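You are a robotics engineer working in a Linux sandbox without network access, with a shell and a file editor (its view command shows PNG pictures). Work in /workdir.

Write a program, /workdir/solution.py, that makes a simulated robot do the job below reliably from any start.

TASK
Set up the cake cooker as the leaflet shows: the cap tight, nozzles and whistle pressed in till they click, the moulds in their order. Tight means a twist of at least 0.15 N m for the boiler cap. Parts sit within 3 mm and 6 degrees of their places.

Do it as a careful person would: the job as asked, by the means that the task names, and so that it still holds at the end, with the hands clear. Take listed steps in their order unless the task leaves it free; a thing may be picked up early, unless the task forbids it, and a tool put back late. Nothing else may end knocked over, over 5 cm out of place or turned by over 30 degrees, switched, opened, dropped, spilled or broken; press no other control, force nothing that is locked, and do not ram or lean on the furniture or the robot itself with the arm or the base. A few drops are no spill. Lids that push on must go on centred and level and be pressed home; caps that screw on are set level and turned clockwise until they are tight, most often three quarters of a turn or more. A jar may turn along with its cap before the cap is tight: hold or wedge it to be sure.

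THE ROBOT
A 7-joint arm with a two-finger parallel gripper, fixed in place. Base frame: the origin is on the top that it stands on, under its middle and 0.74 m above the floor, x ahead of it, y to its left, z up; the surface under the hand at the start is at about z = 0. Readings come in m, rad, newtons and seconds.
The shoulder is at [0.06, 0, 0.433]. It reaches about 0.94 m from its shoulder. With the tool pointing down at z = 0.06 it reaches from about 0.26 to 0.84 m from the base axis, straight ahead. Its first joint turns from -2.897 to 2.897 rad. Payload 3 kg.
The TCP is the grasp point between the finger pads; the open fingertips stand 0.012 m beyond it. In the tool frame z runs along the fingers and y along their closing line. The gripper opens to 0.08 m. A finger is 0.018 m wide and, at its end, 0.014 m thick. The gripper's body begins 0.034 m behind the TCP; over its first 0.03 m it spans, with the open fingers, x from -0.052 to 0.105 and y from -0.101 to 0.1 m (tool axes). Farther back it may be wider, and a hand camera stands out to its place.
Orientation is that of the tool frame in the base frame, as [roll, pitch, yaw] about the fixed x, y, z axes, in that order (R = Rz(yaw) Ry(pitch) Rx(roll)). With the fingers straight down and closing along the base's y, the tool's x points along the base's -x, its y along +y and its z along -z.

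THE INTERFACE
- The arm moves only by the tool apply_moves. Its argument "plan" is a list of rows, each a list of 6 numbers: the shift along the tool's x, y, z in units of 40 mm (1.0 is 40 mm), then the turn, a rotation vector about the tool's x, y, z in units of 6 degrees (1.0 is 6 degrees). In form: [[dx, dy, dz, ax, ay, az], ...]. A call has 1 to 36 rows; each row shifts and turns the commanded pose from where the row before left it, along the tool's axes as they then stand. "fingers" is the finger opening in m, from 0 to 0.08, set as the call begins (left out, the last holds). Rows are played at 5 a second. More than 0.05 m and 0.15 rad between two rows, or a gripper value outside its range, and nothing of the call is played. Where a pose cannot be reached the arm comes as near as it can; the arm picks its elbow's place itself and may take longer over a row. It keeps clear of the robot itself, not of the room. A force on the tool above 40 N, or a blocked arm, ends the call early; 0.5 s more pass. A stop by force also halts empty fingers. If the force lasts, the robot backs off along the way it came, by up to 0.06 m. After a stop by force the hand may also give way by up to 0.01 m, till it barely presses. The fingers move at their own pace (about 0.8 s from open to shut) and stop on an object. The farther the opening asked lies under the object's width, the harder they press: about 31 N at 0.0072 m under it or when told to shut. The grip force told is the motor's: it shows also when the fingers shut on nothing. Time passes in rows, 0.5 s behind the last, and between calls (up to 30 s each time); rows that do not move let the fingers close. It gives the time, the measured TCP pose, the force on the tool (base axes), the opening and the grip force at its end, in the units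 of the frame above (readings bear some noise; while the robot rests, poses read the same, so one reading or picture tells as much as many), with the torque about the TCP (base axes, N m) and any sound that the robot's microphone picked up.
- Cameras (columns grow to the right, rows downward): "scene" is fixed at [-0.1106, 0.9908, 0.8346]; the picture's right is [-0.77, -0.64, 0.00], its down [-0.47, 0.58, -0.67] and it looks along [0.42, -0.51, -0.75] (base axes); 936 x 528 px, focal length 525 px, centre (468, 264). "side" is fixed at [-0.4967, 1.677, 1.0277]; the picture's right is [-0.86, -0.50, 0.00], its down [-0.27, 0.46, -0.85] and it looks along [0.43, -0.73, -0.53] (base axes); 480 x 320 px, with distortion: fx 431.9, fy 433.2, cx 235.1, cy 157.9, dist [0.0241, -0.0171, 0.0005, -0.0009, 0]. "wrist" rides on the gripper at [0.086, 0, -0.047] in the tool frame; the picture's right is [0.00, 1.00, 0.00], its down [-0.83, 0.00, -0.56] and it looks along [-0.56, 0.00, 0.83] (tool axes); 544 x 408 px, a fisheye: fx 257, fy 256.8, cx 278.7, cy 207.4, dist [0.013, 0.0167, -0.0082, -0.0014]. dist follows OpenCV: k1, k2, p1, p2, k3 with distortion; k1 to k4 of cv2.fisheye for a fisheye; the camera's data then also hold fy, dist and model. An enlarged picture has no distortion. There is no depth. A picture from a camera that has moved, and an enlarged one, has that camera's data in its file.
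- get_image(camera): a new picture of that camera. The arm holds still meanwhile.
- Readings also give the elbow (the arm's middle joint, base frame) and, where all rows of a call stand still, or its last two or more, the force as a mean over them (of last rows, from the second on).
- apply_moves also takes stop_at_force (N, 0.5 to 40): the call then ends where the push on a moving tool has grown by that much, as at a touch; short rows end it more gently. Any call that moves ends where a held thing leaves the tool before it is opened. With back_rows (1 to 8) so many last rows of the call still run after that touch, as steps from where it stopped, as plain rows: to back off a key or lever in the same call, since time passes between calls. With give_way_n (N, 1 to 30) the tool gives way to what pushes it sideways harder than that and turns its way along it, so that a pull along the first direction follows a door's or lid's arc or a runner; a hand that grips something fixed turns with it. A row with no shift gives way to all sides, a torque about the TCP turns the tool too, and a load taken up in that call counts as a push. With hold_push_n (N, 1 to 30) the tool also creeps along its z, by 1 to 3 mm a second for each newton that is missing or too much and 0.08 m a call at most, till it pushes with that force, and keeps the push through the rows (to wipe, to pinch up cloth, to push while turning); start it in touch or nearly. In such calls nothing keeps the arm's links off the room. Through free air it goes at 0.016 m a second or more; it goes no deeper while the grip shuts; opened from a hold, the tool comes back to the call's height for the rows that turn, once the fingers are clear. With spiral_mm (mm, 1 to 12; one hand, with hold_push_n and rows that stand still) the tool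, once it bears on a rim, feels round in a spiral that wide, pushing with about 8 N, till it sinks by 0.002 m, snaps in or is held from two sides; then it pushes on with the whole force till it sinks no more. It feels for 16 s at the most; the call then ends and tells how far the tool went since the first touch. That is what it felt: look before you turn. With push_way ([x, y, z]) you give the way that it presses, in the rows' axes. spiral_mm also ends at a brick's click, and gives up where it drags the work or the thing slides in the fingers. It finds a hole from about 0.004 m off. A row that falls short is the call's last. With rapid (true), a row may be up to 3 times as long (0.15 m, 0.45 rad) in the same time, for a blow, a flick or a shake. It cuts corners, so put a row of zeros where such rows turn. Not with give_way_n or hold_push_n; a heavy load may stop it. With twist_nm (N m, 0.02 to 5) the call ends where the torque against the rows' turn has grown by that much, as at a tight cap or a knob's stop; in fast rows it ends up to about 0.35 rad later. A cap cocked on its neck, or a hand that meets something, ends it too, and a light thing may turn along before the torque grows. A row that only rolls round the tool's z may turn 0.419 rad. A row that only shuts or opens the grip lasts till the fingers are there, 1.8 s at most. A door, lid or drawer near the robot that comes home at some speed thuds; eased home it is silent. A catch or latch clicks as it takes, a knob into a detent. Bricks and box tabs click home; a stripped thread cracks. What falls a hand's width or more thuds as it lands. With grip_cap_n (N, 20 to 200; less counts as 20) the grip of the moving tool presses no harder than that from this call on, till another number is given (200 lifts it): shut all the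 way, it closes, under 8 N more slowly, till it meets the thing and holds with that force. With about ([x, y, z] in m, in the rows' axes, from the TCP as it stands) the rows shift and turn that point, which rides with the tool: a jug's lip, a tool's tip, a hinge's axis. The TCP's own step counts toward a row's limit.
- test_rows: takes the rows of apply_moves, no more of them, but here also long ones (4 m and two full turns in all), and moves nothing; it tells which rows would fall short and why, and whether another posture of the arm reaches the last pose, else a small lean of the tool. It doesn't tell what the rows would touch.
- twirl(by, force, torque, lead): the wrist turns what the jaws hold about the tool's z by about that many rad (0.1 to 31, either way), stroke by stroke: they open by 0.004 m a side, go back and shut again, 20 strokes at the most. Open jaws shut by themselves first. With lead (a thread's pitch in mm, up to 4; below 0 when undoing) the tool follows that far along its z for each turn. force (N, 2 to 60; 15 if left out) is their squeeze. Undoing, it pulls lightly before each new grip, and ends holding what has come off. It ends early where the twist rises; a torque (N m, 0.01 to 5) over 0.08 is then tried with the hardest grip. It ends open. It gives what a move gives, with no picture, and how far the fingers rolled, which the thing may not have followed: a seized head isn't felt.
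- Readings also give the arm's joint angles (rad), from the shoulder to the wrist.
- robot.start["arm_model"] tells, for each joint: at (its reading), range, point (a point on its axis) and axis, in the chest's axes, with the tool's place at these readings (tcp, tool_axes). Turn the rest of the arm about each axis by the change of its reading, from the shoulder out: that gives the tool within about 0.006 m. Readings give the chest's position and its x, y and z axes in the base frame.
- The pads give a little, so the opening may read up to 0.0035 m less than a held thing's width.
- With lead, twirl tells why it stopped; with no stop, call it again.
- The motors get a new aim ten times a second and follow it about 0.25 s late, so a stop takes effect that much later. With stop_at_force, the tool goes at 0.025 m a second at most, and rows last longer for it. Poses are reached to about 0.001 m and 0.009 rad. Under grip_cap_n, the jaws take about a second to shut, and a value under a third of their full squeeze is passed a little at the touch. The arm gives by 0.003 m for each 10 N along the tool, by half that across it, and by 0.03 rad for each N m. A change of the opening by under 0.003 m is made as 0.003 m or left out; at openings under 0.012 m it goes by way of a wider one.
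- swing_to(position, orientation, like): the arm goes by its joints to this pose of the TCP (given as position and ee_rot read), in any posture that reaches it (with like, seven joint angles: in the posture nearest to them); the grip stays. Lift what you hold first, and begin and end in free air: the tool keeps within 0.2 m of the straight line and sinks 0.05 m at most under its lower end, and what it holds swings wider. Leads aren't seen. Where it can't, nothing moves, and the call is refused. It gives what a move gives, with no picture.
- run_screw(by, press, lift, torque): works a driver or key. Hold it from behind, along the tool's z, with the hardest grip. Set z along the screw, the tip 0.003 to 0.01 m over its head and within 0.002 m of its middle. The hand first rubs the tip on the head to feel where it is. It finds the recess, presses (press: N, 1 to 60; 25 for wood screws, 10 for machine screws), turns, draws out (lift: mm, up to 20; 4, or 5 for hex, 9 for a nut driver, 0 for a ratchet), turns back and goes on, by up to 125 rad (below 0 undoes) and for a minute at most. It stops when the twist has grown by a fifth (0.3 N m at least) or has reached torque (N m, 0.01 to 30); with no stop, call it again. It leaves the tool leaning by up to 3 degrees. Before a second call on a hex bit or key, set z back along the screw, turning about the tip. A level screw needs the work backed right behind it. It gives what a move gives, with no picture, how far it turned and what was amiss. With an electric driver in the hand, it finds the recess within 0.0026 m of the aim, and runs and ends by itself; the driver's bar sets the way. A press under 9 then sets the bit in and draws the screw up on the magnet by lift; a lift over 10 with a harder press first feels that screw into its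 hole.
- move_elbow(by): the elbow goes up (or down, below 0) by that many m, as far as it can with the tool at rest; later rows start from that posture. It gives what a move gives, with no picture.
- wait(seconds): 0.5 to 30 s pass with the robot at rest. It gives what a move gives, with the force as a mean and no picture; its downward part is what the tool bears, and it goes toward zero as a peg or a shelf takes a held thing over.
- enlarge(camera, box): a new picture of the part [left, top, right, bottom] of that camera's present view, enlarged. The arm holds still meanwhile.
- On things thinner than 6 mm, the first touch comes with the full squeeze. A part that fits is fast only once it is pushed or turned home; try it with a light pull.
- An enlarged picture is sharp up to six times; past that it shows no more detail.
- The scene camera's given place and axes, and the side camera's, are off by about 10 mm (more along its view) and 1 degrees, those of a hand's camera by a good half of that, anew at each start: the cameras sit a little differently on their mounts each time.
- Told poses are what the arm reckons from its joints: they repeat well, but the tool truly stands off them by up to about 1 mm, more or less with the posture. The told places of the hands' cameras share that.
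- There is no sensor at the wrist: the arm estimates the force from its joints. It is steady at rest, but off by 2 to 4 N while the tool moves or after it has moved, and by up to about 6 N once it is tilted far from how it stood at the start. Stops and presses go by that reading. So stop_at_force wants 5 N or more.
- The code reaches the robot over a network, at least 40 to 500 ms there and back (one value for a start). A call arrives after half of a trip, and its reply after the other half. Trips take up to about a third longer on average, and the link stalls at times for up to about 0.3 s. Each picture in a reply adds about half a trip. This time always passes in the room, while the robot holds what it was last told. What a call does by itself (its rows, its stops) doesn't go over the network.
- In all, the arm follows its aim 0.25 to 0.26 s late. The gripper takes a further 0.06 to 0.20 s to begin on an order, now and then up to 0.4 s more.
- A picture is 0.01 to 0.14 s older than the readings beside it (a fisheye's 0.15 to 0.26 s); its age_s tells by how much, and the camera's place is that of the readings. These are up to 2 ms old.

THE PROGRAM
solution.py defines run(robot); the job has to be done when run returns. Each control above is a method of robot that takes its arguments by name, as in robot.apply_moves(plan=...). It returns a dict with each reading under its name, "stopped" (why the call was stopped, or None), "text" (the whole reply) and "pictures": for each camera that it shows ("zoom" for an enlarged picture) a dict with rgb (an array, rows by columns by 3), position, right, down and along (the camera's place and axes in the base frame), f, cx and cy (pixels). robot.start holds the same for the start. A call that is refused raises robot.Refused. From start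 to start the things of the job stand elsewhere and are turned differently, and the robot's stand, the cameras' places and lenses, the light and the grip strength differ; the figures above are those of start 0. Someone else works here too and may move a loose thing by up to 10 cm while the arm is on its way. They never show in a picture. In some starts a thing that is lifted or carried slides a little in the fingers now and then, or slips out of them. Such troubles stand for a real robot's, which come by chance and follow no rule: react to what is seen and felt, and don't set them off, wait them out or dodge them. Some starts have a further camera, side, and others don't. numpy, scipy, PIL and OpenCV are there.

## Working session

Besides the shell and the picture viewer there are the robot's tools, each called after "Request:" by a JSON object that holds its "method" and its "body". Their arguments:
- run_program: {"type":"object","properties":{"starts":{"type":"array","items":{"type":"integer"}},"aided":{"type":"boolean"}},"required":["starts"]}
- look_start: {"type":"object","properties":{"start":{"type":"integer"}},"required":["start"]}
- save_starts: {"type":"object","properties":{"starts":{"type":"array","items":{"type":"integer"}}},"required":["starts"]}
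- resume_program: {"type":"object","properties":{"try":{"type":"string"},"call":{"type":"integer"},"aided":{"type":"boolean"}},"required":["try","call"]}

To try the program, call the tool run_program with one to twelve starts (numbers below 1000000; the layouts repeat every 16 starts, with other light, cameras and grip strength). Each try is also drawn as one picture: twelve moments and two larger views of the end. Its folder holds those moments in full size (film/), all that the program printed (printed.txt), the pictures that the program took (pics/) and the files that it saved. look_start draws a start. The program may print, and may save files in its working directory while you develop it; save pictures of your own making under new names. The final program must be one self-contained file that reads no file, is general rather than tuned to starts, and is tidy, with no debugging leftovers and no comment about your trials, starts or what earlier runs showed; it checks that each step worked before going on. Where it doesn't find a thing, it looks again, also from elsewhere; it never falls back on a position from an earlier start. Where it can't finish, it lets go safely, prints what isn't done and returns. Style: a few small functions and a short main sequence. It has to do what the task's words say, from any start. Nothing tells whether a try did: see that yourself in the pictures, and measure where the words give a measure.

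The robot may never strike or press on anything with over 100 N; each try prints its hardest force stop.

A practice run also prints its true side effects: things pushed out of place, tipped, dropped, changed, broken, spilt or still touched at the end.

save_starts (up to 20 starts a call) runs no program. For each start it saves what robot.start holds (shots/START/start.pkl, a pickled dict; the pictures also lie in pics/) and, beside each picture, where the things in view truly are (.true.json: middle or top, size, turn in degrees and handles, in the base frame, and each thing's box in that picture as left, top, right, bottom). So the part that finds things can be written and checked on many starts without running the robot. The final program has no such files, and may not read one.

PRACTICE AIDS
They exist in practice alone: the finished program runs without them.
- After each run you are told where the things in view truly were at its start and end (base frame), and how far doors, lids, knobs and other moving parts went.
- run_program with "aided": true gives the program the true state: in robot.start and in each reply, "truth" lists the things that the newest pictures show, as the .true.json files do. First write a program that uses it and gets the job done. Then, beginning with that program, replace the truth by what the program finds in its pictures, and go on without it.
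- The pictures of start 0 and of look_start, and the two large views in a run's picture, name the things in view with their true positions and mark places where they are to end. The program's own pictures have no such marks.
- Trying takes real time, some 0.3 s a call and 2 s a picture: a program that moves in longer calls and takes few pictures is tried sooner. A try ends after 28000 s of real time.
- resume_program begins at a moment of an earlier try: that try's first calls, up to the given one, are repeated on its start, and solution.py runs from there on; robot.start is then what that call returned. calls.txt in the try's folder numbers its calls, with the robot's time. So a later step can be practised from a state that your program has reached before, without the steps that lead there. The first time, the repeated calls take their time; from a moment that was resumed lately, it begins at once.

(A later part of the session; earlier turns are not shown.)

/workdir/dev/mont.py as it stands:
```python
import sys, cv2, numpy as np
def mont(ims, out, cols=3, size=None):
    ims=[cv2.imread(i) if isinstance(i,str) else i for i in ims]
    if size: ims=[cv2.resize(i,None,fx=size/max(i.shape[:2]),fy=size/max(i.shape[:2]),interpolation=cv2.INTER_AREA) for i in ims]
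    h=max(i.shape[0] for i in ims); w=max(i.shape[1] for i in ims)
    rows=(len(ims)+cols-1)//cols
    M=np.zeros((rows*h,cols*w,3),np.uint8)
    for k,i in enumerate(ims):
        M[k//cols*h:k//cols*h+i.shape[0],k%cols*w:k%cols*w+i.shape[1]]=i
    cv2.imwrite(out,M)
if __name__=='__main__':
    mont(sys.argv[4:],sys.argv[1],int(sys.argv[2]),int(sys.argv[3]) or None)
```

```bash
cd /workdir && cat src/f_table.py src/d_search.py
```

```text
# ---------------------------------------------------------------- keeping track of the table

class Table:
    """What is known of the things on the table, and the looking that keeps it up to date."""

    def __init__(self, arm):
        self.arm, self.lens = arm, Lens()
        self.furnishings, self.loose, self.hints = {}, [], []
        self.mounted, self.fastened, self.cap_turns = {}, set(), 0.0
        self.held = self.taken_from = self.plan = None

    @property
    def boiler(self):
        """The boiler together with the parts that are on it."""
        return Thing("boiler", Group(BOILER.members + list(self.mounted.values()), BOILER.paint),
                     self.furnishings["boiler"].pose)

    def things(self, but=None):
        fixed = [self.boiler if kind == "boiler" else thing for kind, thing in self.furnishings.items() if kind != but]
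        return fixed + [part for part in self.loose if part is not but]

    def screens(self, but=None):
        """The things that may hide others."""
        return [thing for thing in self.things(but) if thing.kind not in ("board", "tray")]

    def missing(self):
        return lacking([step.kind for step in STEPS if step not in self.mounted], self.loose)

    def undone(self):
        return [step for step in STEPS if step not in (self.fastened if step.fastening else self.mounted)]

    def goal(self, step):
        return Pose(self.furnishings["boiler"].pose.out(np.r_[step.place, step.height] * MM), np.eye(3))

    def mount(self, step, pose):
        self.mounted[step] = Thing(step.kind, SHAPES[step.kind], self.furnishings["boiler"].pose.inverse() @ pose)

    def look(self, point, radius):
        return View(self.arm.picture(point, radius), self.lens, self.arm.opening)

    def way_to(self, pose):
        load = hand_points(round(self.arm.opening / MM))
        if self.held:
            load = np.vstack([load, self.held.skin(7 * MM)])
        return Terrain(self.things()).route(self.arm.pose, pose, load, self.arm.spin)

    def travel(self, pose):
        way = self.way_to(pose)
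        for leg in (way[:1], way[1:-1], way[-1:]):
            if np.linalg.norm(leg[-1].p - self.arm.pose.p) > 2 * MM or len(leg) > 1:
                self.arm.move(*leg)

    def views_of(self, target, distance, spins):
        """Pictures of the place about target, from those of several sides that the arm reaches."""
        views, terrain = [], Terrain(self.things())
        for spin in sorted(spins, reverse=bool(self.arm.spin > MID_SPIN)):
            pose = viewpoint(target, distance, spin)
            pose = pose.shifted(max(0.03 - terrain.headroom(pose.out(hand_points(80)), 24).min(), 0) * UP)
            if self.arm.reaches(self.way_to(pose)):
                self.travel(pose)
                views.append(self.look(target, 0.6 * distance))
        return views

    def sweep(self, radius, bearings):
        """Pictures from high up, which need no knowledge of the table."""
        views = []
        self.arm.move(self.arm.pose.shifted(max(0.4 - self.arm.pose.p[2], 0) * UP), fingers=0.08)
        for bearing in bearings:
            target = SHOULDER * [1, 1, 0] + radius * heading(bearing)
            self.arm.swing(viewpoint(target, 0.52, 30))
            self.arm.play([STILL])
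            views.append(self.look(target + 0.05 * heading(bearing), 0.35))
        return views

    def find_again(self, kind, views):
        screens = self.screens(kind)
        thing = find_furnishing(kind, views, screens)
        log(kind, thing.pose.p.round(4), np.degrees(np.arctan2(thing.pose.R[1, 0], thing.pose.R[0, 0])).round(1), round(belief(thing, views, screens, 0.3), 2))
        if belief(thing, views, screens, 0.3) > (0.45 if kind == "leaflet" else 0.3):
            self.furnishings[kind] = thing

    def first_look(self):
        """Finds the large things, learns how the camera sits, and then finds the parts."""
        views = []
        for radius, bearings in SWEEPS:
            views += self.sweep(radius, bearings)
            self.lens.balance(views)
            for reaches in ((25, 15, 8, 4, 3, 2), (8, 4, 2, 1.5)):
                calibrate([find_furnishing("boiler", views)], views, reaches)
            for kind in FURNISHINGS:
                self.find_again(kind, views)
            if len(self.furnishings) == len(FURNISHINGS):
                break
        else:
            raise Lost(f"can't find the {lacking(list(FURNISHINGS), self.furnishings.values())[0]}")
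        for kind, distance, spins in (("tray", 0.33, (-170, -20)), ("board", 0.32, (-170, -50, 70)),
                                      ("boiler", 0.26, (-170, -80, 10, 90))):
            views += self.views_of(self.furnishings[kind].middle * [1, 1, 1.5], distance, spins)
        boiler, board = calibrate([self.furnishings["boiler"], self.furnishings["board"]], views, (5, 3, 2, 1.5, 1, 1))
        self.furnishings.update(boiler=boiler, board=board)
        for kind in ("leaflet", "tray"):
            self.furnishings[kind] = fit(self.furnishings[kind], views, self.screens(kind), ON_TABLE, (8, 4, 2))
        log('lens', (self.lens.offset.p / MM).round(1), np.degrees(Rotation.from_matrix(self.lens.offset.R).as_rotvec()).round(2), boiler.pose.p.round(4))
        self.take_stock(views)

    def take_stock(self, views, aim=None):
        """Forgets the parts that the pictures don't bear out, and looks in them for those that are missing.

        A doubtful find counts only where the pictures were aimed; elsewhere it is a hint where to look next.
        """
        save('stock', self, views)
        gone = [part for part in self.loose if refuted(part, views, self.screens(part))]
        for part in gone: log('refuted', part.kind, part.middle.round(3))
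        self.loose, self.hints = [part for part in self.loose if part not in gone], []
        for score, part in find_parts(self.missing(), views, self.things()):
            aimed_at = aim is not None and np.linalg.norm((part.middle - aim)[:2]) < 0.05
            log('found', part.kind, part.middle.round(4), round(part.tilt), round(score, 2), aimed_at)
            if score > (0.42 if aimed_at else SURE):
                self.loose.append(part)
            else:
                self.hints.append(part.middle)
        self.hints += [part.middle for part in gone]
        if self.missing(): log('LACKING', self.missing())

    def look_about(self, place):
        """Looks at a place from several sides, and brings all that is known of it up to date."""
        log('look about', place.round(3))
        self.arm.fingers(0.08)
        aim = place * [1, 1, 0] + (floor_under(place, self.things()) + 0.02) * UP
        views = self.views_of(aim, 0.28, (-170, -50, 70))
        if not views:
            return
        if exposure(self.boiler, views, self.screens("boiler")) > 1.2:
            self.track_boiler(views, (10, 5, 3, 2, 1))
        for kind, thing in self.furnishings.items():
            if refuted(self.boiler if kind == "boiler" else thing, views, self.screens(kind), 0.25):
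                self.find_again(kind, views)
        for step in [step for step in self.mounted if step not in self.fastened]:
            if not (step is CAP and self.cap_turns):
                self.verify(step, views)
        self.take_stock(views, aim)

    def search(self):
        """Looks from place to place till no part is missing, or no place is left to look at."""
        sweeps, visited = list(SWEEPS), []
        spare = [self.furnishings[kind].middle for kind in ("boiler", "board", "tray")]
        while self.missing():
            hints = [hint for hint in self.hints if all(np.linalg.norm(hint - other) > 0.04 for other in visited)]
            if hints and len(visited) < 8:
                visited.append(hints[0])
                self.look_about(hints[0])
            elif sweeps and (len(sweeps) == len(SWEEPS) or not spare):
                self.take_stock(self.sweep(*sweeps.pop(0)))
            elif spare:
                self.look_about(spare.pop(0))
            else:
                return

    def verify(self, step, views):
        """Takes a part off the list of mounted ones if the pictures show that it isn't in its place."""
        kept = self.mounted.pop(step)
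        part, screens = kept.at(self.goal(step)), self.screens()
        seen = fit(part, views, screens, HELD, (4, 2, 1.5, 1, 1))
        log('verify', step.kind, ((seen.pose.p - part.pose.p) / MM).round(1), round(seen.tilt, 1), round(belief(seen, views, screens), 2), round(exposure(part, views, screens), 2))
        if belief(seen, views, screens) > 0.5 and exposure(part, views, screens) > 0.5 and not in_place(seen, part.pose):
            self.loose.append(seen)
        elif not refuted(seen, views, screens):
            self.mounted[step] = kept

    def track_boiler(self, views, reaches, held=()):
        """Brings the boiler's place up to date; tells whether it is still about where it was."""
        screens = self.screens("boiler") + list(held)
        boiler = fit(self.boiler, views, screens, ON_TABLE, reaches)
        log('boiler', ((boiler.pose.p - self.boiler.pose.p) / MM).round(2), round(belief(boiler, views, screens, 0.01), 2))
        if belief(boiler, views, screens, 0.01) < 0.28:
            return False
        self.furnishings["boiler"] = self.furnishings["boiler"].at(boiler.pose)
        return True

    def examine(self, part, screens, slack):
        """The part as a close picture shows it, or None if it isn't about there."""
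        view = self.look(part.middle, part.shape.reach + 0.025)
        seen = fit(part, [view], screens, slack)
        if belief(seen, [view], screens) < 0.5:
            wide = fit(part, [view], screens, slack, (15, 6, 3, 2, 1.5, 1, 0.7))
            seen = max(seen, wide, key=lambda thing: belief(thing, [view], screens))
        save('examine', self, [view], part, seen, screens)
        log('examine', part.kind, ((seen.middle - part.middle) / MM).round(2), 'tilt', round(part.tilt, 1), round(seen.tilt, 1), 'belief', round(belief(seen, [view], screens), 2))
        return seen if belief(seen, [view], screens) > 0.35 else None


SWEEPS = [(0.44, np.linspace(1.4, -1.2, 6)), (0.56, np.linspace(-1.8, 1.8, 8))]


def exposure(thing, views, screens):
    """In how many whole pictures thing shows, all told."""
    return sum(sketch(thing, view, screens)[3] ** 2 for view in views)


def refuted(thing, views, screens, least=0.35):
    return (exposure(thing, views, screens) > 0.6
            and belief(fit(thing, views, screens, LEVEL, (3, 2)), views, screens) < least)


def in_place(part, goal):
    return np.linalg.norm(part.pose.p - goal.p) < 3 * MM and part.tilt < 5


# ---------------------------------------------------------------- searching the table

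MAP_CORNER, MAP_SIZE = np.array([-0.3, -1.0]), np.array([1.4, 2.0])
SURE = 0.58


def votes(views, height, colours, cell, ignored=()):
    """A map of a level plane: 1 where all pictures show one of the colours, -1 where none does."""
    shape = tuple((MAP_SIZE / cell).astype(int))
    total, count = np.zeros(shape[::-1], np.float32), np.full(shape[::-1], 0.5, np.float32)
    for view in views:
        camera = np.array([[view.f, 0, view.centre[0]], [0, view.f, view.centre[1]], [0, 0, 1]]) @ view.pose.R.T
        plane = np.column_stack([[cell, 0, 0], [0, cell, 0], np.r_[MAP_CORNER, height] - view.eye])
        vote = np.where(is_among(view.colours, colours), np.float32(1), np.float32(-1))
        for points in ignored:
            if view.pose.into(points)[:, 2].min() > 0.03:
                cv2.fillConvexPoly(vote, cv2.convexHull(view.project(points).astype(np.int32)), -0.3)
        vote = cv2.warpPerspective(vote, camera @ plane, shape, flags=cv2.WARP_INVERSE_MAP | cv2.INTER_NEAREST)
        total += vote
        count += vote != 0
    return total / count


def peaks(score, cell, count):
    """The places of the highest peaks of a map, with their heights."""
    rows, columns = np.nonzero(score >= cv2.dilate(score, np.ones((11, 11))))
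    best = np.argsort(-score[rows, columns])[:count]
    return [(score[r, c], np.r_[MAP_CORNER + cell * np.array([c, r]), 0]) for r, c in zip(rows[best], columns[best])]


def find_furnishing(kind, views, others=()):
    """Finds one of the large things that stand on the table by its colours, then by its outline."""
    shape, cell = FURNISHINGS[kind], 8 * MM
    spots, colours = shape.patches(None)
    vote = functools.cache(lambda z, c: cv2.GaussianBlur(votes(views, z, c, cell), (0, 0), 1))
    guesses = []
    for yaw in np.radians(np.arange(0, 360, 5)):
        score = 0
        for (x, y, z), colour in zip(spots @ turn(yaw * UP).T, colours):
            layer = vote(round(z, 3), colour)
            score = score + cv2.warpAffine(layer, np.array([[1, 0, -x / cell], [0, 1, -y / cell]]), layer.shape[::-1])
        guesses += [(height, Pose(place, turn(yaw * UP))) for height, place in peaks(score, cell, 2)]
    poses = []
    for _, pose in sorted(guesses, key=lambda guess: -guess[0]):
        if all(np.linalg.norm(pose.p - p.p) > 0.04 or angle_between(pose.R[:, 0], p.R[:, 0]) > 20 for p in poses):
            poses.append(pose)
    fitted = [fit(Thing(kind, shape, pose), views, others, ON_TABLE, (20, 10, 5, 3, 2)) for pose in poses[:5]]
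    return max(fitted, key=lambda thing: belief(thing, views, others))


def floor_under(point, things):
    """The height of the table, board, tray or boiler under a point."""
    slabs = [(thing.pose.into(point), thing.shape.members[0].shape) for thing in things
             if thing.kind in ("boiler", "board", "tray")]
    return max([0.0] + [slab.high[2] for local, slab in slabs if (np.abs(local[:2]) < slab.high[:2]).all()])


def resting(kind, place, tilt, yaw):
    """A part that rests at a tilt, with its telling colour over place."""
    shape, axes = SHAPES[kind], turn(yaw * UP) @ turn([0, np.radians(tilt), 0])
    mark = axes[:, 2] * MARKS[kind][2 if tilt else 1] * MM
    depth = (shape.profile @ [-np.sin(np.radians(tilt)), np.cos(np.radians(tilt))]).min()
    return Thing(kind, shape, Pose(place - [mark[0], mark[1], depth], axes))


def spots_of_colour(kind, tilt, views, known, count):
    """Places on the table, or on the boiler, over which the pictures show a blot of the part's colour."""
    cell, mark = 3 * MM, UP * MARKS[kind][2 if tilt else 1] * MM
    size, height = SHAPES[kind].radius / cell, resting(kind, np.zeros(3), tilt, 0).pose.out(mark)[2]
    ignored, spots = [thing.skin(0.01) for thing in known if thing.kind in SHAPES], []
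    for colour, level in itertools.product(MARKS[kind][0], (5 * MM, BOILER_TOP * MM)):
        layer = votes(views, level + height, colour, cell, ignored)
        blot = cv2.GaussianBlur(layer, (0, 0), 0.5 * size) - cv2.GaussianBlur(layer, (0, 0), 1.5 * size)
        for score, place in peaks(blot, cell, 60):
            place[2] = floor_under(place, known)
            free = all(thing.distance(place + height * UP) > 2 * MM for thing in known)
            if free and abs(place[2] - level) < 0.02 and place[:2] @ place[:2] < 0.9:
                spots.append((score, place))
    places = []
    for _, place in sorted(spots, key=lambda spot: -spot[0]):
        if all(np.linalg.norm(place - other) > 8 * MM for other in places):
            places.append(place)
    return places[:count]


def slide_onto_edges(thing, views, others):
    """Slides thing over the table to where its outline agrees best with the pictures; gives that agreement too."""
    shifts = np.pad(square_grid(12 * MM, 2 * MM), ((0, 0), (0, 1)))
    total, count = np.zeros(len(shifts)), 20
    for view in views:
        _, pixels, ways, _ = sketch(thing, view, others)
        slides = view.project(thing.middle + shifts) - view.project(thing.middle)
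        blur = 1 if view.pixels_per_mm(thing.middle) < 1 else 2
        agreement = edge_agreement(view, pixels + slides[:, None], ways, blur).sum(1).reshape(13, 13)
        total += (agreement + cv2.dilate(agreement, np.ones((3, 3)))).ravel() / 2
        count += len(pixels)
    return total.max() / count, thing.at(thing.pose.shifted(shifts[np.argmax(total)]))


def part_at(kind, place, tilt, views, known):
    """The best fit of a part that rests at about this place and tilt, and the belief in it."""
    views = [view for view in views if view.shows(place[None] + 0.02 * UP)[0]]
    views = sorted(views, key=lambda view: np.linalg.norm(view.eye - place))[:4]
    others = [thing for thing in known if thing.kind not in ("board", "tray")]
    steps = 1 if tilt % 180 == 0 else int(SHAPES[kind].reach / (2 * MM)) + 2
    floors = {floor_under(place + 0.012 * heading(bearing), known) for bearing in range(6)}
    guesses = [slide_onto_edges(resting(kind, np.r_[place[:2], floor], tilt, yaw), views[:3], others)
               for floor in floors for yaw in np.linspace(0, 2 * np.pi, steps, endpoint=False)]
    fitted = [fit(thing, views, others, RESTING if steps > 1 else LEVEL, (3, 3, 2, 1.5, 1))
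              for score, thing in sorted(guesses, key=lambda guess: -guess[0])[:2] if score > 0.1]
    return [(belief(thing, views, others, 0.2), thing) for thing in fitted]


def overlap(a, b):
    return min(a.distance(b.skin(6 * MM)).min(), b.distance(a.skin(6 * MM)).min()) < -3 * MM or (
        np.linalg.norm(a.middle - b.middle) < 12 * MM)


def lacking(wanted, parts):
    return list((collections.Counter(wanted) - collections.Counter(part.kind for part in parts)).elements())


def find_parts(wanted, views, known):
    """The likeliest loose parts of the wanted kinds (a list, with repeats), as (belief, part), the best first."""
    candidates, found = [], []
    for stages, least in (([0], SURE), ([0, 1], 0.3)):
        settled = [part for _, part in found]
        missing = lacking(wanted, settled)
        for kind, stage in itertools.product(dict.fromkeys(missing), stages):
            for tilt in MARKS[kind][3][stage]:
                for place in spots_of_colour(kind, tilt, views, known + settled, missing.count(kind) + 4):
                    fits = part_at(kind, place, tilt, views, known + settled)
                    candidates += [(score - 0.04 * stage, part) for score, part in fits]
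        found = []
        for score, part in sorted(candidates, key=lambda candidate: -candidate[0]):
            chosen = [other for _, other in found]
            if score > least and part.kind in lacking(wanted, chosen) and not any(overlap(part, c) for c in chosen):
                found.append((score, part))
    find_parts.candidates = candidates
    return found
```

```bash
cd /workdir && cat src/c_vision.py; cat dev/log.py dev/lib.py dev/data.py; ls runs | tail -20
```

```text
# ---------------------------------------------------------------- pictures

CAMERA = Pose([0.0855, 0, -0.0467], np.array([[0, 1, 0], [-0.8267, 0, -0.5626], [-0.5626, 0, 0.8267]]).T)
AIM_DOUBT = 0.006


class Lens:
    """What is learnt about a camera: how it sits off its told place, and its colour cast."""

    def __init__(self):
        self.offset, self.gains = Pose(np.zeros(3), np.eye(3)), np.ones(3, np.float32)

    def balance(self, views):
        """Takes the least warm of the bright pixels for grey."""
        pixels = np.vstack([view.picture["rgb"][::4, ::4].reshape(-1, 3) for view in views]).astype(float)
        pixels = pixels[(pixels.min(1) > 60) & (pixels.max(1) < 250)]
        coolness = pixels[:, 2] / pixels[:, 0]
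        low, high = np.percentile(coolness, [85, 97])
        grey = pixels[(coolness >= low) & (coolness <= high)].mean(0)
        self.gains = (grey.mean() / grey).astype(np.float32)


class View:
    """A picture without distortion, with its camera and the gripper's opening (None: no hand in view)."""

    def __init__(self, picture, lens, opening=None):
        self.picture, self.lens, self.opening = picture, lens, opening
        axes = np.array([picture[name] for name in ("right", "down", "along")]).T
        self.told = Pose(picture["position"], Rotation.from_matrix(axes).as_matrix())
        self.f, self.centre = picture["f"], np.array([picture["cx"], picture["cy"]]) - 0.5
        self.size = np.array(picture["rgb"].shape[1::-1])
        self.smooth = cv2.GaussianBlur(picture["rgb"].astype(np.float32), (0, 0), 0.8)
        self.slants = functools.cache(self.slants)

    @property
    def pose(self):
        return self.told @ self.lens.offset

    @property
    def eye(self):
        return self.pose.p

    def project(self, points):
        q = self.pose.into(points)
        return self.f * q[..., :2] / np.maximum(q[..., 2:], 1e-3) + self.centre

    def rays(self, pixels):
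        flat = (pixels - self.centre) / self.f
        return unit(np.concatenate([flat, np.ones_like(flat[..., :1])], -1)) @ self.pose.R.T

    def pixels_per_mm(self, point):
        return self.f * MM / max(self.pose.into(point)[2], 0.02)

    def inside(self, pixels):
        return ((pixels > 3) & (pixels < self.size - 4)).all(-1)

    def shows(self, points, others=()):
        """Which points are in the picture and behind neither the hand nor one of the others."""
        shown = self.inside(self.project(points))
        if self.opening is not None:
            tool = self.told @ CAMERA.inverse()
            for box in [HAND_BODY, *finger_boxes(round(self.opening / MM))]:
                shown &= ~box.hides(tool.into(points), tool.into(self.eye))
        for other in others:
            shown &= ~other.hides(points, self.eye)
        return shown

    def colours(self):
        """For each pixel, the bits of the colour names that it may go by."""
        balanced = self.smooth * self.lens.gains / 255
        balanced = np.where(self.smooth > 250, balanced.max(-1, keepdims=True), balanced)
        hue, sat, value = cv2.split(cv2.cvtColor(balanced, cv2.COLOR_RGB2HSV))
        hue = np.where(hue > 270, hue - 360, hue)
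        light = value / np.percentile(value, 70)
        glare = (value > 0.9) & (hue > 43) & (hue < 70) & (sat > 0.1)
        tint = sat * value ** 2
        table_tint = np.percentile(np.r_[tint[(hue > 22) & (hue < 62) & (sat > 0.15)], 1], 35)
        rules = {RED: (hue > -10) & (hue < 15) & (sat > 0.38),
                 GREEN: (hue > 66) & (hue < 160) & (sat > 0.15),
                 PINK: (hue > -60) & (hue < 2) & (sat > 0.12),
                 YELLOW: (hue > 39) & (hue < 68) & (sat > 0.42) | glare & (hue > 46),
                 BRASS: (hue > 30) & (hue < 68) & (sat > 0.6),
                 GLARE: glare,
                 WOOD: (hue > 20) & (hue < 52) & (sat > 0.2),
                 BROWN: (hue > 0) & ((hue < 34) & (sat > 0.45) & (light < 0.75)
                                     | (hue < 24) & (sat > 0.2) & (light < 1)),
                 DARK: (light < 0.5) & ((sat < 0.55) | (light < 0.25)),
                 GREY: (sat < 0.2) & (light > 0.3),
                 ORANGE: (hue > 10) & (hue < 30) & (sat > 0.45),
                 PINE: (hue > 30) & (hue < 62) & (tint > 1.65 * table_tint) | glare}
        return sum(mask.astype(np.int16) * np.int16(bit) for bit, mask in rules.items())

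    def slants(self, blur):
        """The direction of edges, as cosine and sine of twice its angle; zero where there is no edge."""
        gx, gy = (cv2.Sobel(self.smooth, cv2.CV_32F, *order, scale=1 / 8) for order in ((1, 0), (0, 1)))
        xx, yy, xy = ((a * b).sum(-1) for a, b in ((gx, gx), (gy, gy), (gx, gy)))
        slant = np.dstack([yy - xx, -2 * xy]) / (xx + yy + 36)[..., None]
        return cv2.GaussianBlur(slant, (0, 0), blur) * np.float32(blur ** 0.5)


def sample(image, pixels, how=cv2.INTER_LINEAR):
    """The image's values at an array of pixels; zero outside."""
    flat = pixels.reshape(-1, 2).astype(np.float32)
    padded = np.pad(flat, ((0, 1024 - len(flat) % 1024), (0, 0))).reshape(-1, 1024, 2)
    values = cv2.remap(image, padded, None, how).reshape(-1, *image.shape[2:])
    return values[:len(flat)].reshape(pixels.shape[:-1] + image.shape[2:])


def edge_agreement(view, pixels, ways, blur):
    """How well the picture's edges run along the given ways at the given pixels."""
    cosine, sine = np.moveaxis(sample(view.slants(blur), pixels), -1, 0)
    x, y = ways[..., 0], ways[..., 1]
    return (cosine * (x * x - y * y) + sine * 2 * x * y) / (x * x + y * y + 1e-12)


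def is_among(bits, colours):
    """Whether pixels have one of the colours; ~colours asks that they have none of them."""
    return np.where(colours > 0, bits & colours > 0, bits & ~colours == 0)


def has_colour(view, pixels, colours):
    return is_among(sample(view.colours, pixels, cv2.INTER_NEAREST), colours)


# ---------------------------------------------------------------- fitting a model to pictures

def ticks(reach, step):
    return np.arange(-round(reach / step), round(reach / step) + 1) * step


def square_grid(reach, step):
    return np.stack(np.meshgrid(ticks(reach, step), ticks(reach, step)), -1).reshape(-1, 2)


def sketch(thing, view, others):
    """The outline that shows in view: its points, their pixels, its directions there, and the share shown."""
    points, ways = thing.outline(view.eye)
    shown = view.shows(points, others)
    pixels = view.project(points[shown])
    return points[shown], pixels, unit(view.project(points[shown] + 1e-4 * ways[shown]) - pixels), shown.mean()


def best_shift(view, pixels, ways, reach):
    """The shifts (pixels) that slide, turn and stretch a whole outline onto the picture's edges."""
    blur, every = (1 if reach < 6 else 2 if reach < 12 else 4 if reach < 36 else 8), len(pixels) // 150 + 1
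    spokes = pixels - pixels.mean(0)
    radius = np.linalg.norm(spokes, axis=1).mean()
    warps = np.array([(spin * spokes[:, ::-1] * [1, -1] + stretch * spokes) / radius
                      for spin in ticks(min(reach / 2, 0.08 * radius), blur)
                      for stretch in ticks(min(reach / 4, 0.04 * radius), blur)])
    slides = square_grid(reach, blur)
    trials = (pixels + warps)[:, None, ::every] + slides[:, None]
    score = edge_agreement(view, trials, ways[::every], blur).mean(-1) - 0.03 * np.sum((slides / reach) ** 2, 1)
    warp, slide = np.unravel_index(np.argmax(score), score.shape)
    return warps[warp] + slides[slide]


def match_edges(view, pixels, ways, reach):
    """Looks across each model edge for the picture's edge: its offset in pixels and its weight."""
    steps = np.arange(-np.ceil(reach) - 1.5, np.ceil(reach) + 1.6, 0.5)
    line = pixels[:, None] + (ways[:, ::-1] * [1, -1])[:, None] * steps[:, None]
    shades = sum(sample(view.smooth, line + shift * ways[:, None]) for shift in (-1, 0, 1)) / 3
    slope, steps = np.linalg.norm(shades[:, 2:] - shades[:, :-2], axis=-1), steps[2:-2]
    before, here, after = slope[:, :-2], slope[:, 1:-1], slope[:, 2:]
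    aligned = edge_agreement(view, line[:, 2:-2], ways[:, None], 0.5) > 0.08
    strength = np.where((here >= before) & (here > after) & aligned, here / (here + 12), 0)
    best = np.argmax(strength * np.exp(-(steps / reach) ** 2), 1)
    a, b, c, weight = (np.take_along_axis(v, best[:, None], 1)[:, 0] for v in (before, here, after, strength))
    return np.where(weight > 0, steps[best] + 0.25 * (a - c) / np.minimum(a - 2 * b + c, -1e-6), 0), weight


def edge_equations(thing, view, others, reach_mm):
    """Linear equations, in mm, for the shift and the turn about its middle that bring thing onto the picture."""
    points, pixels, ways, share = sketch(thing, view, others)
    if share < 0.25 and len(points) < 80:
        return np.zeros((0, 6)), np.zeros(0)
    scale, normals, shift = view.pixels_per_mm(thing.middle), ways[:, ::-1] * [1, -1], np.zeros(2)
    if reach_mm > 3:
        shift, reach_mm = best_shift(view, pixels, ways, reach_mm * scale), 1.5 + reach_mm / 5
    reach = np.clip(reach_mm * scale, 1.5, 30)
    offset, weight = match_edges(view, pixels + shift, ways, reach)
    slope = np.stack([np.sum((view.project(points + 1e-5 * e) - pixels) * normals, -1) for e in np.eye(3)], -1) * 100
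    rows = np.hstack([slope, np.cross((points - thing.middle) / MM, slope)])
    weight = weight / (1 + (2.5 * offset / reach) ** 2) / max(1.0, 0.15 * scale)
    return rows * weight[:, None], (offset + np.sum(normals * shift, 1)) * weight


def nudged(thing, step):
    spin = turn(step[3:])
    return thing.at(Pose(thing.middle + spin @ (thing.pose.p - thing.middle) + step[:3] * MM, spin @ thing.pose.R))


RESTING = (20, 20, 5, 0.3, 0.3, 0.5)
LEVEL = (20, 20, 5, 1e-5, 1e-5, 0.5)
HELD = (3, 3, 3, 0.1, 0.1, 0.5)
ON_TABLE = (20, 20, 1e-3, 1e-5, 1e-5, 0.5)


def fit(thing, views, others, slack, reaches=(6, 3, 2, 1.5, 1, 0.7, 0.7)):
    """Moves thing till its outline lies on the pictures' edges; slack is how far (mm, rad) it may be off."""
    prior, moved = np.diag(1 / np.array(slack, float)), np.zeros(6)
    for reach in reaches:
        rows, offsets = zip(*(edge_equations(thing, view, others, reach) for view in views), (prior, -prior @ moved))
        step = np.linalg.lstsq(np.vstack(rows), np.concatenate(offsets), rcond=None)[0]
        thing, moved = nudged(thing, step), moved + step
    return thing


def aligning_shift(view, pixels, ways):
    """The slight shift (pixels) of an outline that makes up for the doubt about where the camera points."""
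    reach = AIM_DOUBT * view.f
    offset, weight = match_edges(view, pixels, ways, reach)
    rows = ways[:, ::-1] * [1, -1] * weight[:, None]
    return np.linalg.solve(rows.T @ rows + 0.3 * np.eye(2), rows.T @ (offset * weight)).clip(-reach, reach)


def likeness(thing, view, others=()):
    """How well a picture bears thing out (0 to 1), and the share of thing that it can show."""
    _, pixels, ways, share = sketch(thing, view, others)
    if len(pixels) < 12:
        return 0.0, 0.0
    near = max(1.0, 0.4 * view.pixels_per_mm(thing.middle))
    shift = aligning_shift(view, pixels, ways)
    pixels = pixels + shift
    offset, weight = match_edges(view, pixels, ways, 1.5 * near)
    spots, colours = thing.shape.patches(thing.pose.into(view.eye))
    spots = thing.pose.out(spots)
    seen = view.shows(spots, others)
    painted = (has_colour(view, view.project(spots[seen]) + shift, colours[seen]).sum() + 0.5) / (seen.sum() + 1)
    return np.mean(np.minimum(2.5 * weight, 1) * (np.abs(offset) < near)) * (0.3 + 0.7 * painted), share


def belief(thing, views, others=(), caution=0.05):
    """The likeness over all the pictures that show thing; caution counts as so many pictures against it."""
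    scores, shares = np.array([likeness(thing, view, others) for view in views]).T
    weights = shares ** 2
    return scores @ weights / (weights.sum() + caution)


def calibrate(things, views, reaches):
    """Finds how the hand camera sits on its mount, from things that it saw from several sides."""
    lens = views[0].lens
    mount_prior = np.diag(1 / np.array([5, 5, 12, 0.012, 0.012, 0.012]))
    thing_prior = np.diag(1 / np.array([20, 20, 0.03, 1e-5, 1e-5, 0.5]))
    count = len(things) + 1
    for reach in reaches:
        blocks = [np.kron(np.eye(count)[i], thing_prior if i else mount_prior) for i in range(count)]
        offsets = [-mount_prior @ np.r_[lens.offset.p / MM, Rotation.from_matrix(lens.offset.R).as_rotvec()]]
        offsets += [thing_prior[:, 2] * -thing.pose.p[2] / MM for thing in things]
        for (i, thing), view in itertools.product(enumerate(things, 1), views):
            rows, offset = edge_equations(thing, view, [t for t in things if t is not thing], reach)
            about_eye = rows[:, 3:] + np.cross((thing.middle - view.eye) / MM, rows[:, :3])
            by_mount = -np.hstack([rows[:, :3] @ view.pose.R, about_eye @ view.pose.R])
            blocks.append(np.kron(np.eye(count)[0], by_mount) + np.kron(np.eye(count)[i], rows))
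            offsets.append(offset)
        step = np.linalg.lstsq(np.vstack(blocks), np.concatenate(offsets), rcond=None)[0].reshape(-1, 6)
        lens.offset = lens.offset @ Pose(step[0, :3] * MM, turn(step[0, 3:]))
        things = [nudged(thing, s) for thing, s in zip(things, step[1:])]
    return things


import pickle, time
_LOG = None
def say(*a):
    global _LOG
    _LOG = _LOG or open('log.txt', 'w')
    print(*a, file=_LOG, flush=True)
def log(*a):
    if a[0] == 'play':
        r = a[3]
        extra = {k: str(v)[:70] for k, v in r.items() if k not in ('t', 'position', 'ee_rot', 'wrist_force', 'torque', 'gripper_width', 'grip_force', 'text', 'pictures', 'truth', 'joint angles', 'elbow', 'chest position', 'chest axes', 'stops so far', 'mean force') and v and not k.startswith(('joints allow', 'stopped in'))}
        say(f"      . t={r['t']} n={a[1]} {a[2] or ''} p={r['position']} F={r['wrist_force']} T={r['torque']} w={r['gripper_width']} q={np.round(r['joint angles'], 1).tolist()}", extra or '')
    else:
        say('  ', *a)
        if a[0] == 'TROUBLE': print(*a)


def flat(t):
    extra = [(m.kind, m.pose.p, m.pose.R) for m in t.shape.members[7:]] if t.kind == 'boiler' else None
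    return (t.kind, t.pose.p, t.pose.R, extra)
def save(tag, table, views, before=None, after=None, screens=()):
    save.n = getattr(save, 'n', 0) + 1
    d = dict(tag=tag, lens=(table.lens.offset.p, table.lens.offset.R, table.lens.gains), views=[(v.picture, v.opening) for v in views],
             things=[flat(t) for t in table.things()], before=before and flat(before), after=after and flat(after), screens=[flat(t) for t in screens], tool=(table.arm.pose.p, table.arm.pose.R), truth=getattr(table.arm, 'truth', None))
    say('   dump', save.n, tag)
    pickle.dump(d, open(f'd{save.n:03d}_{tag}.pkl', 'wb'))


def _picture(self, point, radius, old=Arm.picture):
    class Spy:
        start = self.robot.start
        def enlarge(_, **k):
            r = robot.enlarge(**k)
            r['pictures']['zoom']['truth'] = r.get('truth')
            return r
    robot, self.robot = self.robot, Spy()
    try:
        return old(self, point, radius)
    finally:
        self.robot = robot
Arm.picture = _picture
import glob, pickle, json, sys, time, os
sys.path.insert(0,'/workdir/dev')
exec(''.join(open(f).read() for f in sorted(glob.glob('/workdir/src/*.py'))))
from mont import mont
NAMES={'boiler cap':'cap','cake pusher':'pusher','bamboo whistle':'whistle','steam nozzle':'nozzle','mould lid':'lid','green bamboo mould':'green mould','pink bamboo mould':'pink mould','yellow bamboo mould':'yellow mould'}
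RIGS={'cake boiler':('boiler',BOILER),'nozzle board':('board',BOARD),'mould tray':('tray',TRAY),'cake cooker leaflet':('leaflet',LEAFLET)}
def true_things(lists):
    seen={}
    for l in lists:
        for t in l or []: seen[(t['name'],tuple(np.round(t['centre'],2)))]=t
    out=[]
    for t in seen.values():
        c=np.array(t['centre']); Rz=turn(UP*np.radians(t['yaw']))
        if t['name'] in RIGS:
            k,sh=RIGS[t['name']]; p=c*[1,1,0]
            if k=='leaflet': p=p-Rz[:,1]*0.0965
            th=Thing(k,sh,Pose(p,Rz))
        elif t['name'] in NAMES:
            k=NAMES[t['name']]; th=Thing(k,SHAPES[k],Pose(c-SHAPES[k].middle,np.eye(3)))
        else: continue
        th.true_tilt=t['tilt']; out.append(th)
    return out
def draw(view,things,scale=1.0,others=True,col=(255,0,0)):
    im=cv2.resize(view.picture['rgb'][:,:,::-1],None,fx=scale,fy=scale,interpolation=cv2.INTER_CUBIC)
    for t in things:
        p,_=t.outline(view.eye); p=p[view.shows(p,[o for o in things if o is not t] if others else ())]
        for u in (view.project(p)+0.5)*scale-0.5: cv2.circle(im,(int(u[0]*16),int(u[1]*16)),12,col,-1,cv2.LINE_AA,4)
    return im
def load_survey(f):
    D=pickle.load(open(f,'rb')); lens=Lens(); views=[View(v['zoom'],lens,0.08) for v in D['views']]; lens.balance(views)
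    s=int(f.split('start')[1].split('/')[0])%16
    tr=[D['start'].get('truth')]+[v['truth'] for v in D['views']]+[json.load(open(g))['things'] for g in glob.glob(f'/workdir/shots/{s}/pics/*.true.json')]
    return D,views,true_things(tr)
def load_cal(f):
    D,views,T=load_survey(f); p,R,fs=pickle.load(open('/workdir/dev/cal.pkl','rb'))[f]; views[0].lens.offset=Pose(p,R)
    return D,views,T,[Thing(k,FURNISHINGS[k],Pose(p,R)) for k,p,R in fs]
def unflat(f):
    k,p,R,extra=f
    sh=Group(BOILER.members+[Thing(a,SHAPES[a],Pose(b,c)) for a,b,c in extra],BOILER.paint) if k=='boiler' else FURNISHINGS.get(k) or SHAPES[k]
    return Thing(k,sh,Pose(p,R))
def load_dump(f):
    d=pickle.load(open(f,'rb')); lens=Lens(); lens.offset=Pose(*d['lens'][:2]); lens.gains=d['lens'][2]
    d['views']=[View(p,lens,o) for p,o in d['views']]
    for k in ('things','screens'): d[k]=[unflat(t) for t in d[k]]
    for k in ('before','after'): d[k]=d[k] and unflat(d[k])
    d['tool']=Pose(*d['tool'])
    return d
def log(*a): pass
def save(*a): pass
def crops(views,point,things=(),half=0.06,size=330):
    out=[]
    for v in views:
        if not v.inside(v.project(point)) or v.pose.into(point)[2]<0.03: continue
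        r=half/MM*v.pixels_per_mm(point); k=size/2/r
        im=draw(v,things,k); c=(v.project(point)*k).astype(int); P=size
        out.append(np.pad(im,((P,P),(P,P),(0,0)))[c[1]+P-size//2:c[1]+P+size//2,c[0]+P-size//2:c[0]+P+size//2])
    return out
exec(open('/workdir/dev/lib.py').read())
def layout_truth(s):
    return true_things([json.load(open(g))['things'] for g in glob.glob(f'/workdir/shots/{s%16}/pics/*.true.json')])
def pics_views(folder,lens):
    out=[]
    for g in sorted(glob.glob(folder+'/pics/*_zoom.json')):
        j=json.load(open(g)); j={k:np.array(v) if isinstance(v,list) else v for k,v in j.items()}
        j['rgb']=cv2.imread(g[:-5]+'.png')[:,:,::-1].copy(); out.append(View(j,lens,0.08))
    return out
FOLDERS=sorted(glob.glob('/workdir/runs/014_*')+glob.glob('/workdir/runs/015_*'))
def start_of(f): return int(f.split('start')[1].split('/')[0])
015_start42
015_start43
015_start44
015_start45
015_start46
015_start47
016_start48
016_start49
016_start50
016_start51
016_start55
016_start59
016_start60
016_start62
017_start66
017_start67
017_start69
017_start71
017_start75
017_start76
```

```bash
cd /workdir && ls runs/017_start66 | head -50; ls runs/017_start66/film; grep -v '^      \. ' runs/017_start66/log.txt | grep -v dump | cut -c1-220 | head -120
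```

```text
calls.txt
d001_stock.pkl
d002_stock.pkl
d003_examine.pkl
d004_examine.pkl
d005_boiler.pkl
d006_examine.pkl
d007_boiler.pkl
d008_examine.pkl
d009_examine.pkl
d010_examine.pkl
d011_boiler.pkl
d012_examine.pkl
d013_boiler.pkl
d014_examine.pkl
d015_examine.pkl
d016_examine.pkl
d017_boiler.pkl
d018_examine.pkl
d019_boiler.pkl
d020_examine.pkl
d021_examine.pkl
d022_examine.pkl
d023_boiler.pkl
d024_examine.pkl
d025_boiler.pkl
d026_examine.pkl
d027_examine.pkl
d028_examine.pkl
d029_boiler.pkl
d030_examine.pkl
d031_boiler.pkl
d032_examine.pkl
d033_examine.pkl
d034_stock.pkl
d035_examine.pkl
d036_stock.pkl
d037_stock.pkl
d038_stock.pkl
d039_stock.pkl
d040_stock.pkl
d041_stock.pkl
d042_stock.pkl
d043_stock.pkl
film
film.png
log.txt
pics
printed.txt
solution.py
00_0s.png
01_27s.png
02_61s.png
03_98s.png
04_124s.png
05_176s.png
06_228s.png
07_316s.png
08_391s.png
09_483s.png
10_666s.png
11_736s.png
   boiler [0.291  0.3686 0.    ] -93.3 0.61
   leaflet [0.4786 0.3457 0.    ] -88.9 0.65
   board [ 0.3085  0.6512 -0.    ] -89.8 0.54
   tray [0.3088 0.0708 0.    ] 90.2 0.72
   lens [-2.7  0.9  8.6] [ 0.55 -0.54 -0.36] [0.2922 0.3674 0.    ]
   found green mould [0.3806 0.0703 0.0385] 0 0.85 False
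   found lid [0.2509 0.0704 0.0232] 0 0.84 False
   found nozzle [0.2393 0.6224 0.0233] 36 0.84 False
   found nozzle [0.1683 0.6822 0.0234] 0 0.83 False
   found lid [0.2508 0.1502 0.0231] 0 0.83 False
   found lid [ 0.2501 -0.0097  0.0219] 0 0.82 False
   found whistle [0.3955 0.7302 0.0591] 0 0.82 False
   found pusher [0.2605 0.7072 0.0513] 0 0.81 False
   found yellow mould [0.4176 0.1867 0.0383] 0 0.8 False
   found pink mould [ 0.3804 -0.0098  0.0381] 0 0.8 False
   found cap [0.2915 0.5461 0.0184] 0 0.78 False
   found nozzle [0.1835 0.802  0.0182] 49 0.56 False
   LACKING ['nozzle']
   look about [0.184 0.802 0.018]
   found nozzle [0.1842 0.8015 0.018 ] 49 0.57 True
   STEP cap t 92.4 cpu 23
   plan cap False 0.3 [ 1.17  0.59  0.03 -0.21  0.28 -0.63] [ 0.81  0.39  0.11 -0.16  0.31 -0.47] best 0.3
   examine cap [-0.24  0.84 -0.44] tilt 0.0 0.0 belief 0.85
   examine cap [-0.52  0.07  0.21] tilt 0.4 0.5 belief 0.84
   boiler [-0.36  0.9   0.  ] 0.74
   examine cap [ 0.24 -0.09  0.1 ] tilt 0.2 0.2 belief 0.86
   boiler [ 0.25 -0.16  0.  ] 0.66
   lowered True [ 0.9 -0.7  0.5]
   examine cap [ 0.68 -1.06  1.02] tilt 0.0 0.5 belief 0.76
   STEP cap t 128.4 cpu 24
   stroke 5.0 [ 0.81  0.39  0.1   0.   -0.   -2.85] [ 0.81  0.39  0.1   0.   -0.   -1.28]
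   stroke False False 0.25 0.07 0.0 
   stroke False False 0.5 0.04 0.1 
   stroke False True 0.7 0.0 0.0 
   stroke True False 0.72 -0.07 0.0 
   stroke True False 0.75 0.05 0.0 
   stroke True False 0.78 0.0 0.1 
   stroke True False 0.81 0.04 0.0 
   stroke False False 1.06 0.0 0.0 
   stroke False True 1.07 0.03 0.1 
   stroke True False 1.1 -0.08 0.0 
   stroke True False 1.13 0.0 0.1 
   stroke True False 1.15 0.03 0.1 
   stroke True False 1.18 0.01 0.0 
   stroke False False 1.43 -0.15 0.0 
   stroke False False 1.68 0.01 0.0 
   stroke False False 1.93 -0.12 0.0 
   stroke False True 1.98 -0.22 0.0 
   stroke True False 2.0 0.31 0.0 
   STEP whistle t 333.1 cpu 25
   plan whistle False 0.33 [ 1.14  0.8   0.1   0.05 -0.35 -0.13] [ 1.01  0.53  0.17  0.03 -0.35 -0.1 ] best 0.33
   examine whistle [ 0.3  -0.3  -0.34] tilt 0.0 0.0 belief 0.87
   examine whistle [-0.71  0.56  0.27] tilt 0.7 1.6 belief 0.79
   boiler [-0.17  0.04  0.  ] 0.75
   examine whistle [ 0.1  -0.41  0.35] tilt 0.3 0.2 belief 0.82
   boiler [-0.08 -0.08  0.  ] 0.78
   lowered True [0.3 0.6 1.9]
   pressed [-0.6 -0.2  0.5] snap
   examine whistle [ 0.12  0.36 -0.09] tilt 0.0 0.2 belief 0.83
   STEP pusher t 374.1 cpu 26
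   plan pusher False 0.06 [ 1.29  0.74  0.09  0.12 -0.12 -0.8 ] [ 0.93  0.46  0.16  0.13 -0.11 -0.88] best 0.06
   examine pusher [ 0.13 -0.55  0.06] tilt 0.0 0.0 belief 0.81
   examine pusher [-0.1   0.31 -0.23] tilt 0.3 0.6 belief 0.71
   boiler [ 0.16 -0.24  0.  ] 0.79
   examine pusher [ 0.03 -0.51  0.02] tilt 0.2 0.4 belief 0.68
   boiler [-0.19  0.05  0.  ] 0.74
   lowered True [-0.1  0.7  0.2]
   examine pusher [-0.19 -0.39  0.47] tilt 0.0 0.4 belief 0.82
   STEP nozzle t 405.6 cpu 27
   plan nozzle False 0.86 [ 1.28  0.64  0.04  0.07 -0.07 -0.73] [ 1.14  0.49  0.12 -0.39  0.35 -0.84] best 0.86
   examine nozzle [-0.26  0.02  0.67] tilt 35.7 35.6 belief 0.92
   examine nozzle [0.32 0.21 0.59] tilt 0.5 0.6 belief 0.85
   boiler [-0.16  0.67  0.  ] 0.73
   examine nozzle [-0.36  0.5  -0.25] tilt 0.1 0.7 belief 0.77
   boiler [-0.01  0.02  0.  ] 0.67
   lowered True [-0.1  0.2  9.5]
   pressed [-0.4  0.5 -0.2] snap
   examine nozzle [0.13 0.16 0.49] tilt 0.0 0.1 belief 0.84
   STEP nozzle t 444.2 cpu 28
   plan nozzle False 0.02 [ 1.41  0.69  0.04  0.   -0.   -0.05] [ 1.08  0.42  0.12  0.   -0.    0.32] best 0.02
   examine nozzle [-0.02  0.27  0.4 ] tilt 0.0 0.0 belief 0.86
   examine nozzle [-0.51  0.71  0.55] tilt 0.4 0.4 belief 0.81
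   boiler [ 0.36 -0.09  0.  ] 0.56
   examine nozzle [ 0.14 -0.04 -0.13] tilt 0.6 0.5 belief 0.81
   boiler [0.05 0.2  0.  ] 0.51
   lowered True [0.1 0.2 8. ]
   pressed [-0.1  0.1  0.6] snap
   examine nozzle [ 0.09 -0.22  0.37] tilt 0.0 0.5 belief 0.89
   STEP nozzle t 477.6 cpu 29
   plan nozzle True 3.68 [ 1.42  0.81  0.02 -0.11 -0.46 -3.21] [ 1.22  0.73  0.03 -0.13 -0.7  -2.81] best 3.68
   examine nozzle [-0.41  0.35  0.06] tilt 49.4 48.0 belief 0.82
   TROUBLE stopped in row 14: the arm was blocked (forearm on something outside); the commanded pose is now the measured one [0.307 0.688 0.036] t 509.3
   look about [0.307 0.688 0.036]
   verify pusher [0. 0. 0.] 0.0 0.0 0.0
   found nozzle [0.1843 0.8022 0.0177] 46 0.62 False
   STEP nozzle t 536.5 cpu 35
   plan nozzle False 7.09 [ 1.42  0.82  0.03 -0.11 -0.25 -3.2 ] [ 0.99  0.35  0.12 -0.94 -0.47 -2.03] best 6.65
   examine nozzle [ 0.06  0.27 -0.57] tilt 46.2 44.8 belief 0.83
   TROUBLE stopped in row 4: the held thing left the tool; the commanded pose is now the measured one [0.183 0.811 0.169] t 565.1
   look about [0.183 0.811 0.169]
   verify pusher [0. 0. 0.] 0.0 0.0 0.0
   LACKING ['nozzle']
   found nozzle [0.3811 0.0699 0.0213] 180 0.35 False
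   LACKING ['nozzle']
   look about [0.381 0.07  0.021]
   verify pusher [0. 0. 0.] 0.0 0.0 0.0
   found nozzle [0.4181 0.1805 0.0178] 180 0.31 False
   LACKING ['nozzle']
   look about [0.418 0.181 0.018]
   verify pusher [0. 0. 0.] 0.0 0.42 0.06
   found nozzle [0.4169 0.1858 0.0222] 180 0.35 True
   LACKING ['nozzle']
   look about [0.292 0.369 0.042]
   boiler [-0.14 -0.28  0.  ] 0.78
   verify pusher [-0.5 -0.2  0.4] 0.3 0.72 2.57
   found nozzle [0.4158 0.1934 0.0192] 36 0.39 False
   LACKING ['nozzle']
   look about [0.311 0.65  0.004]
   verify pusher [0. 0. 0.] 0.0 0.0 0.0
   LACKING ['nozzle']
```

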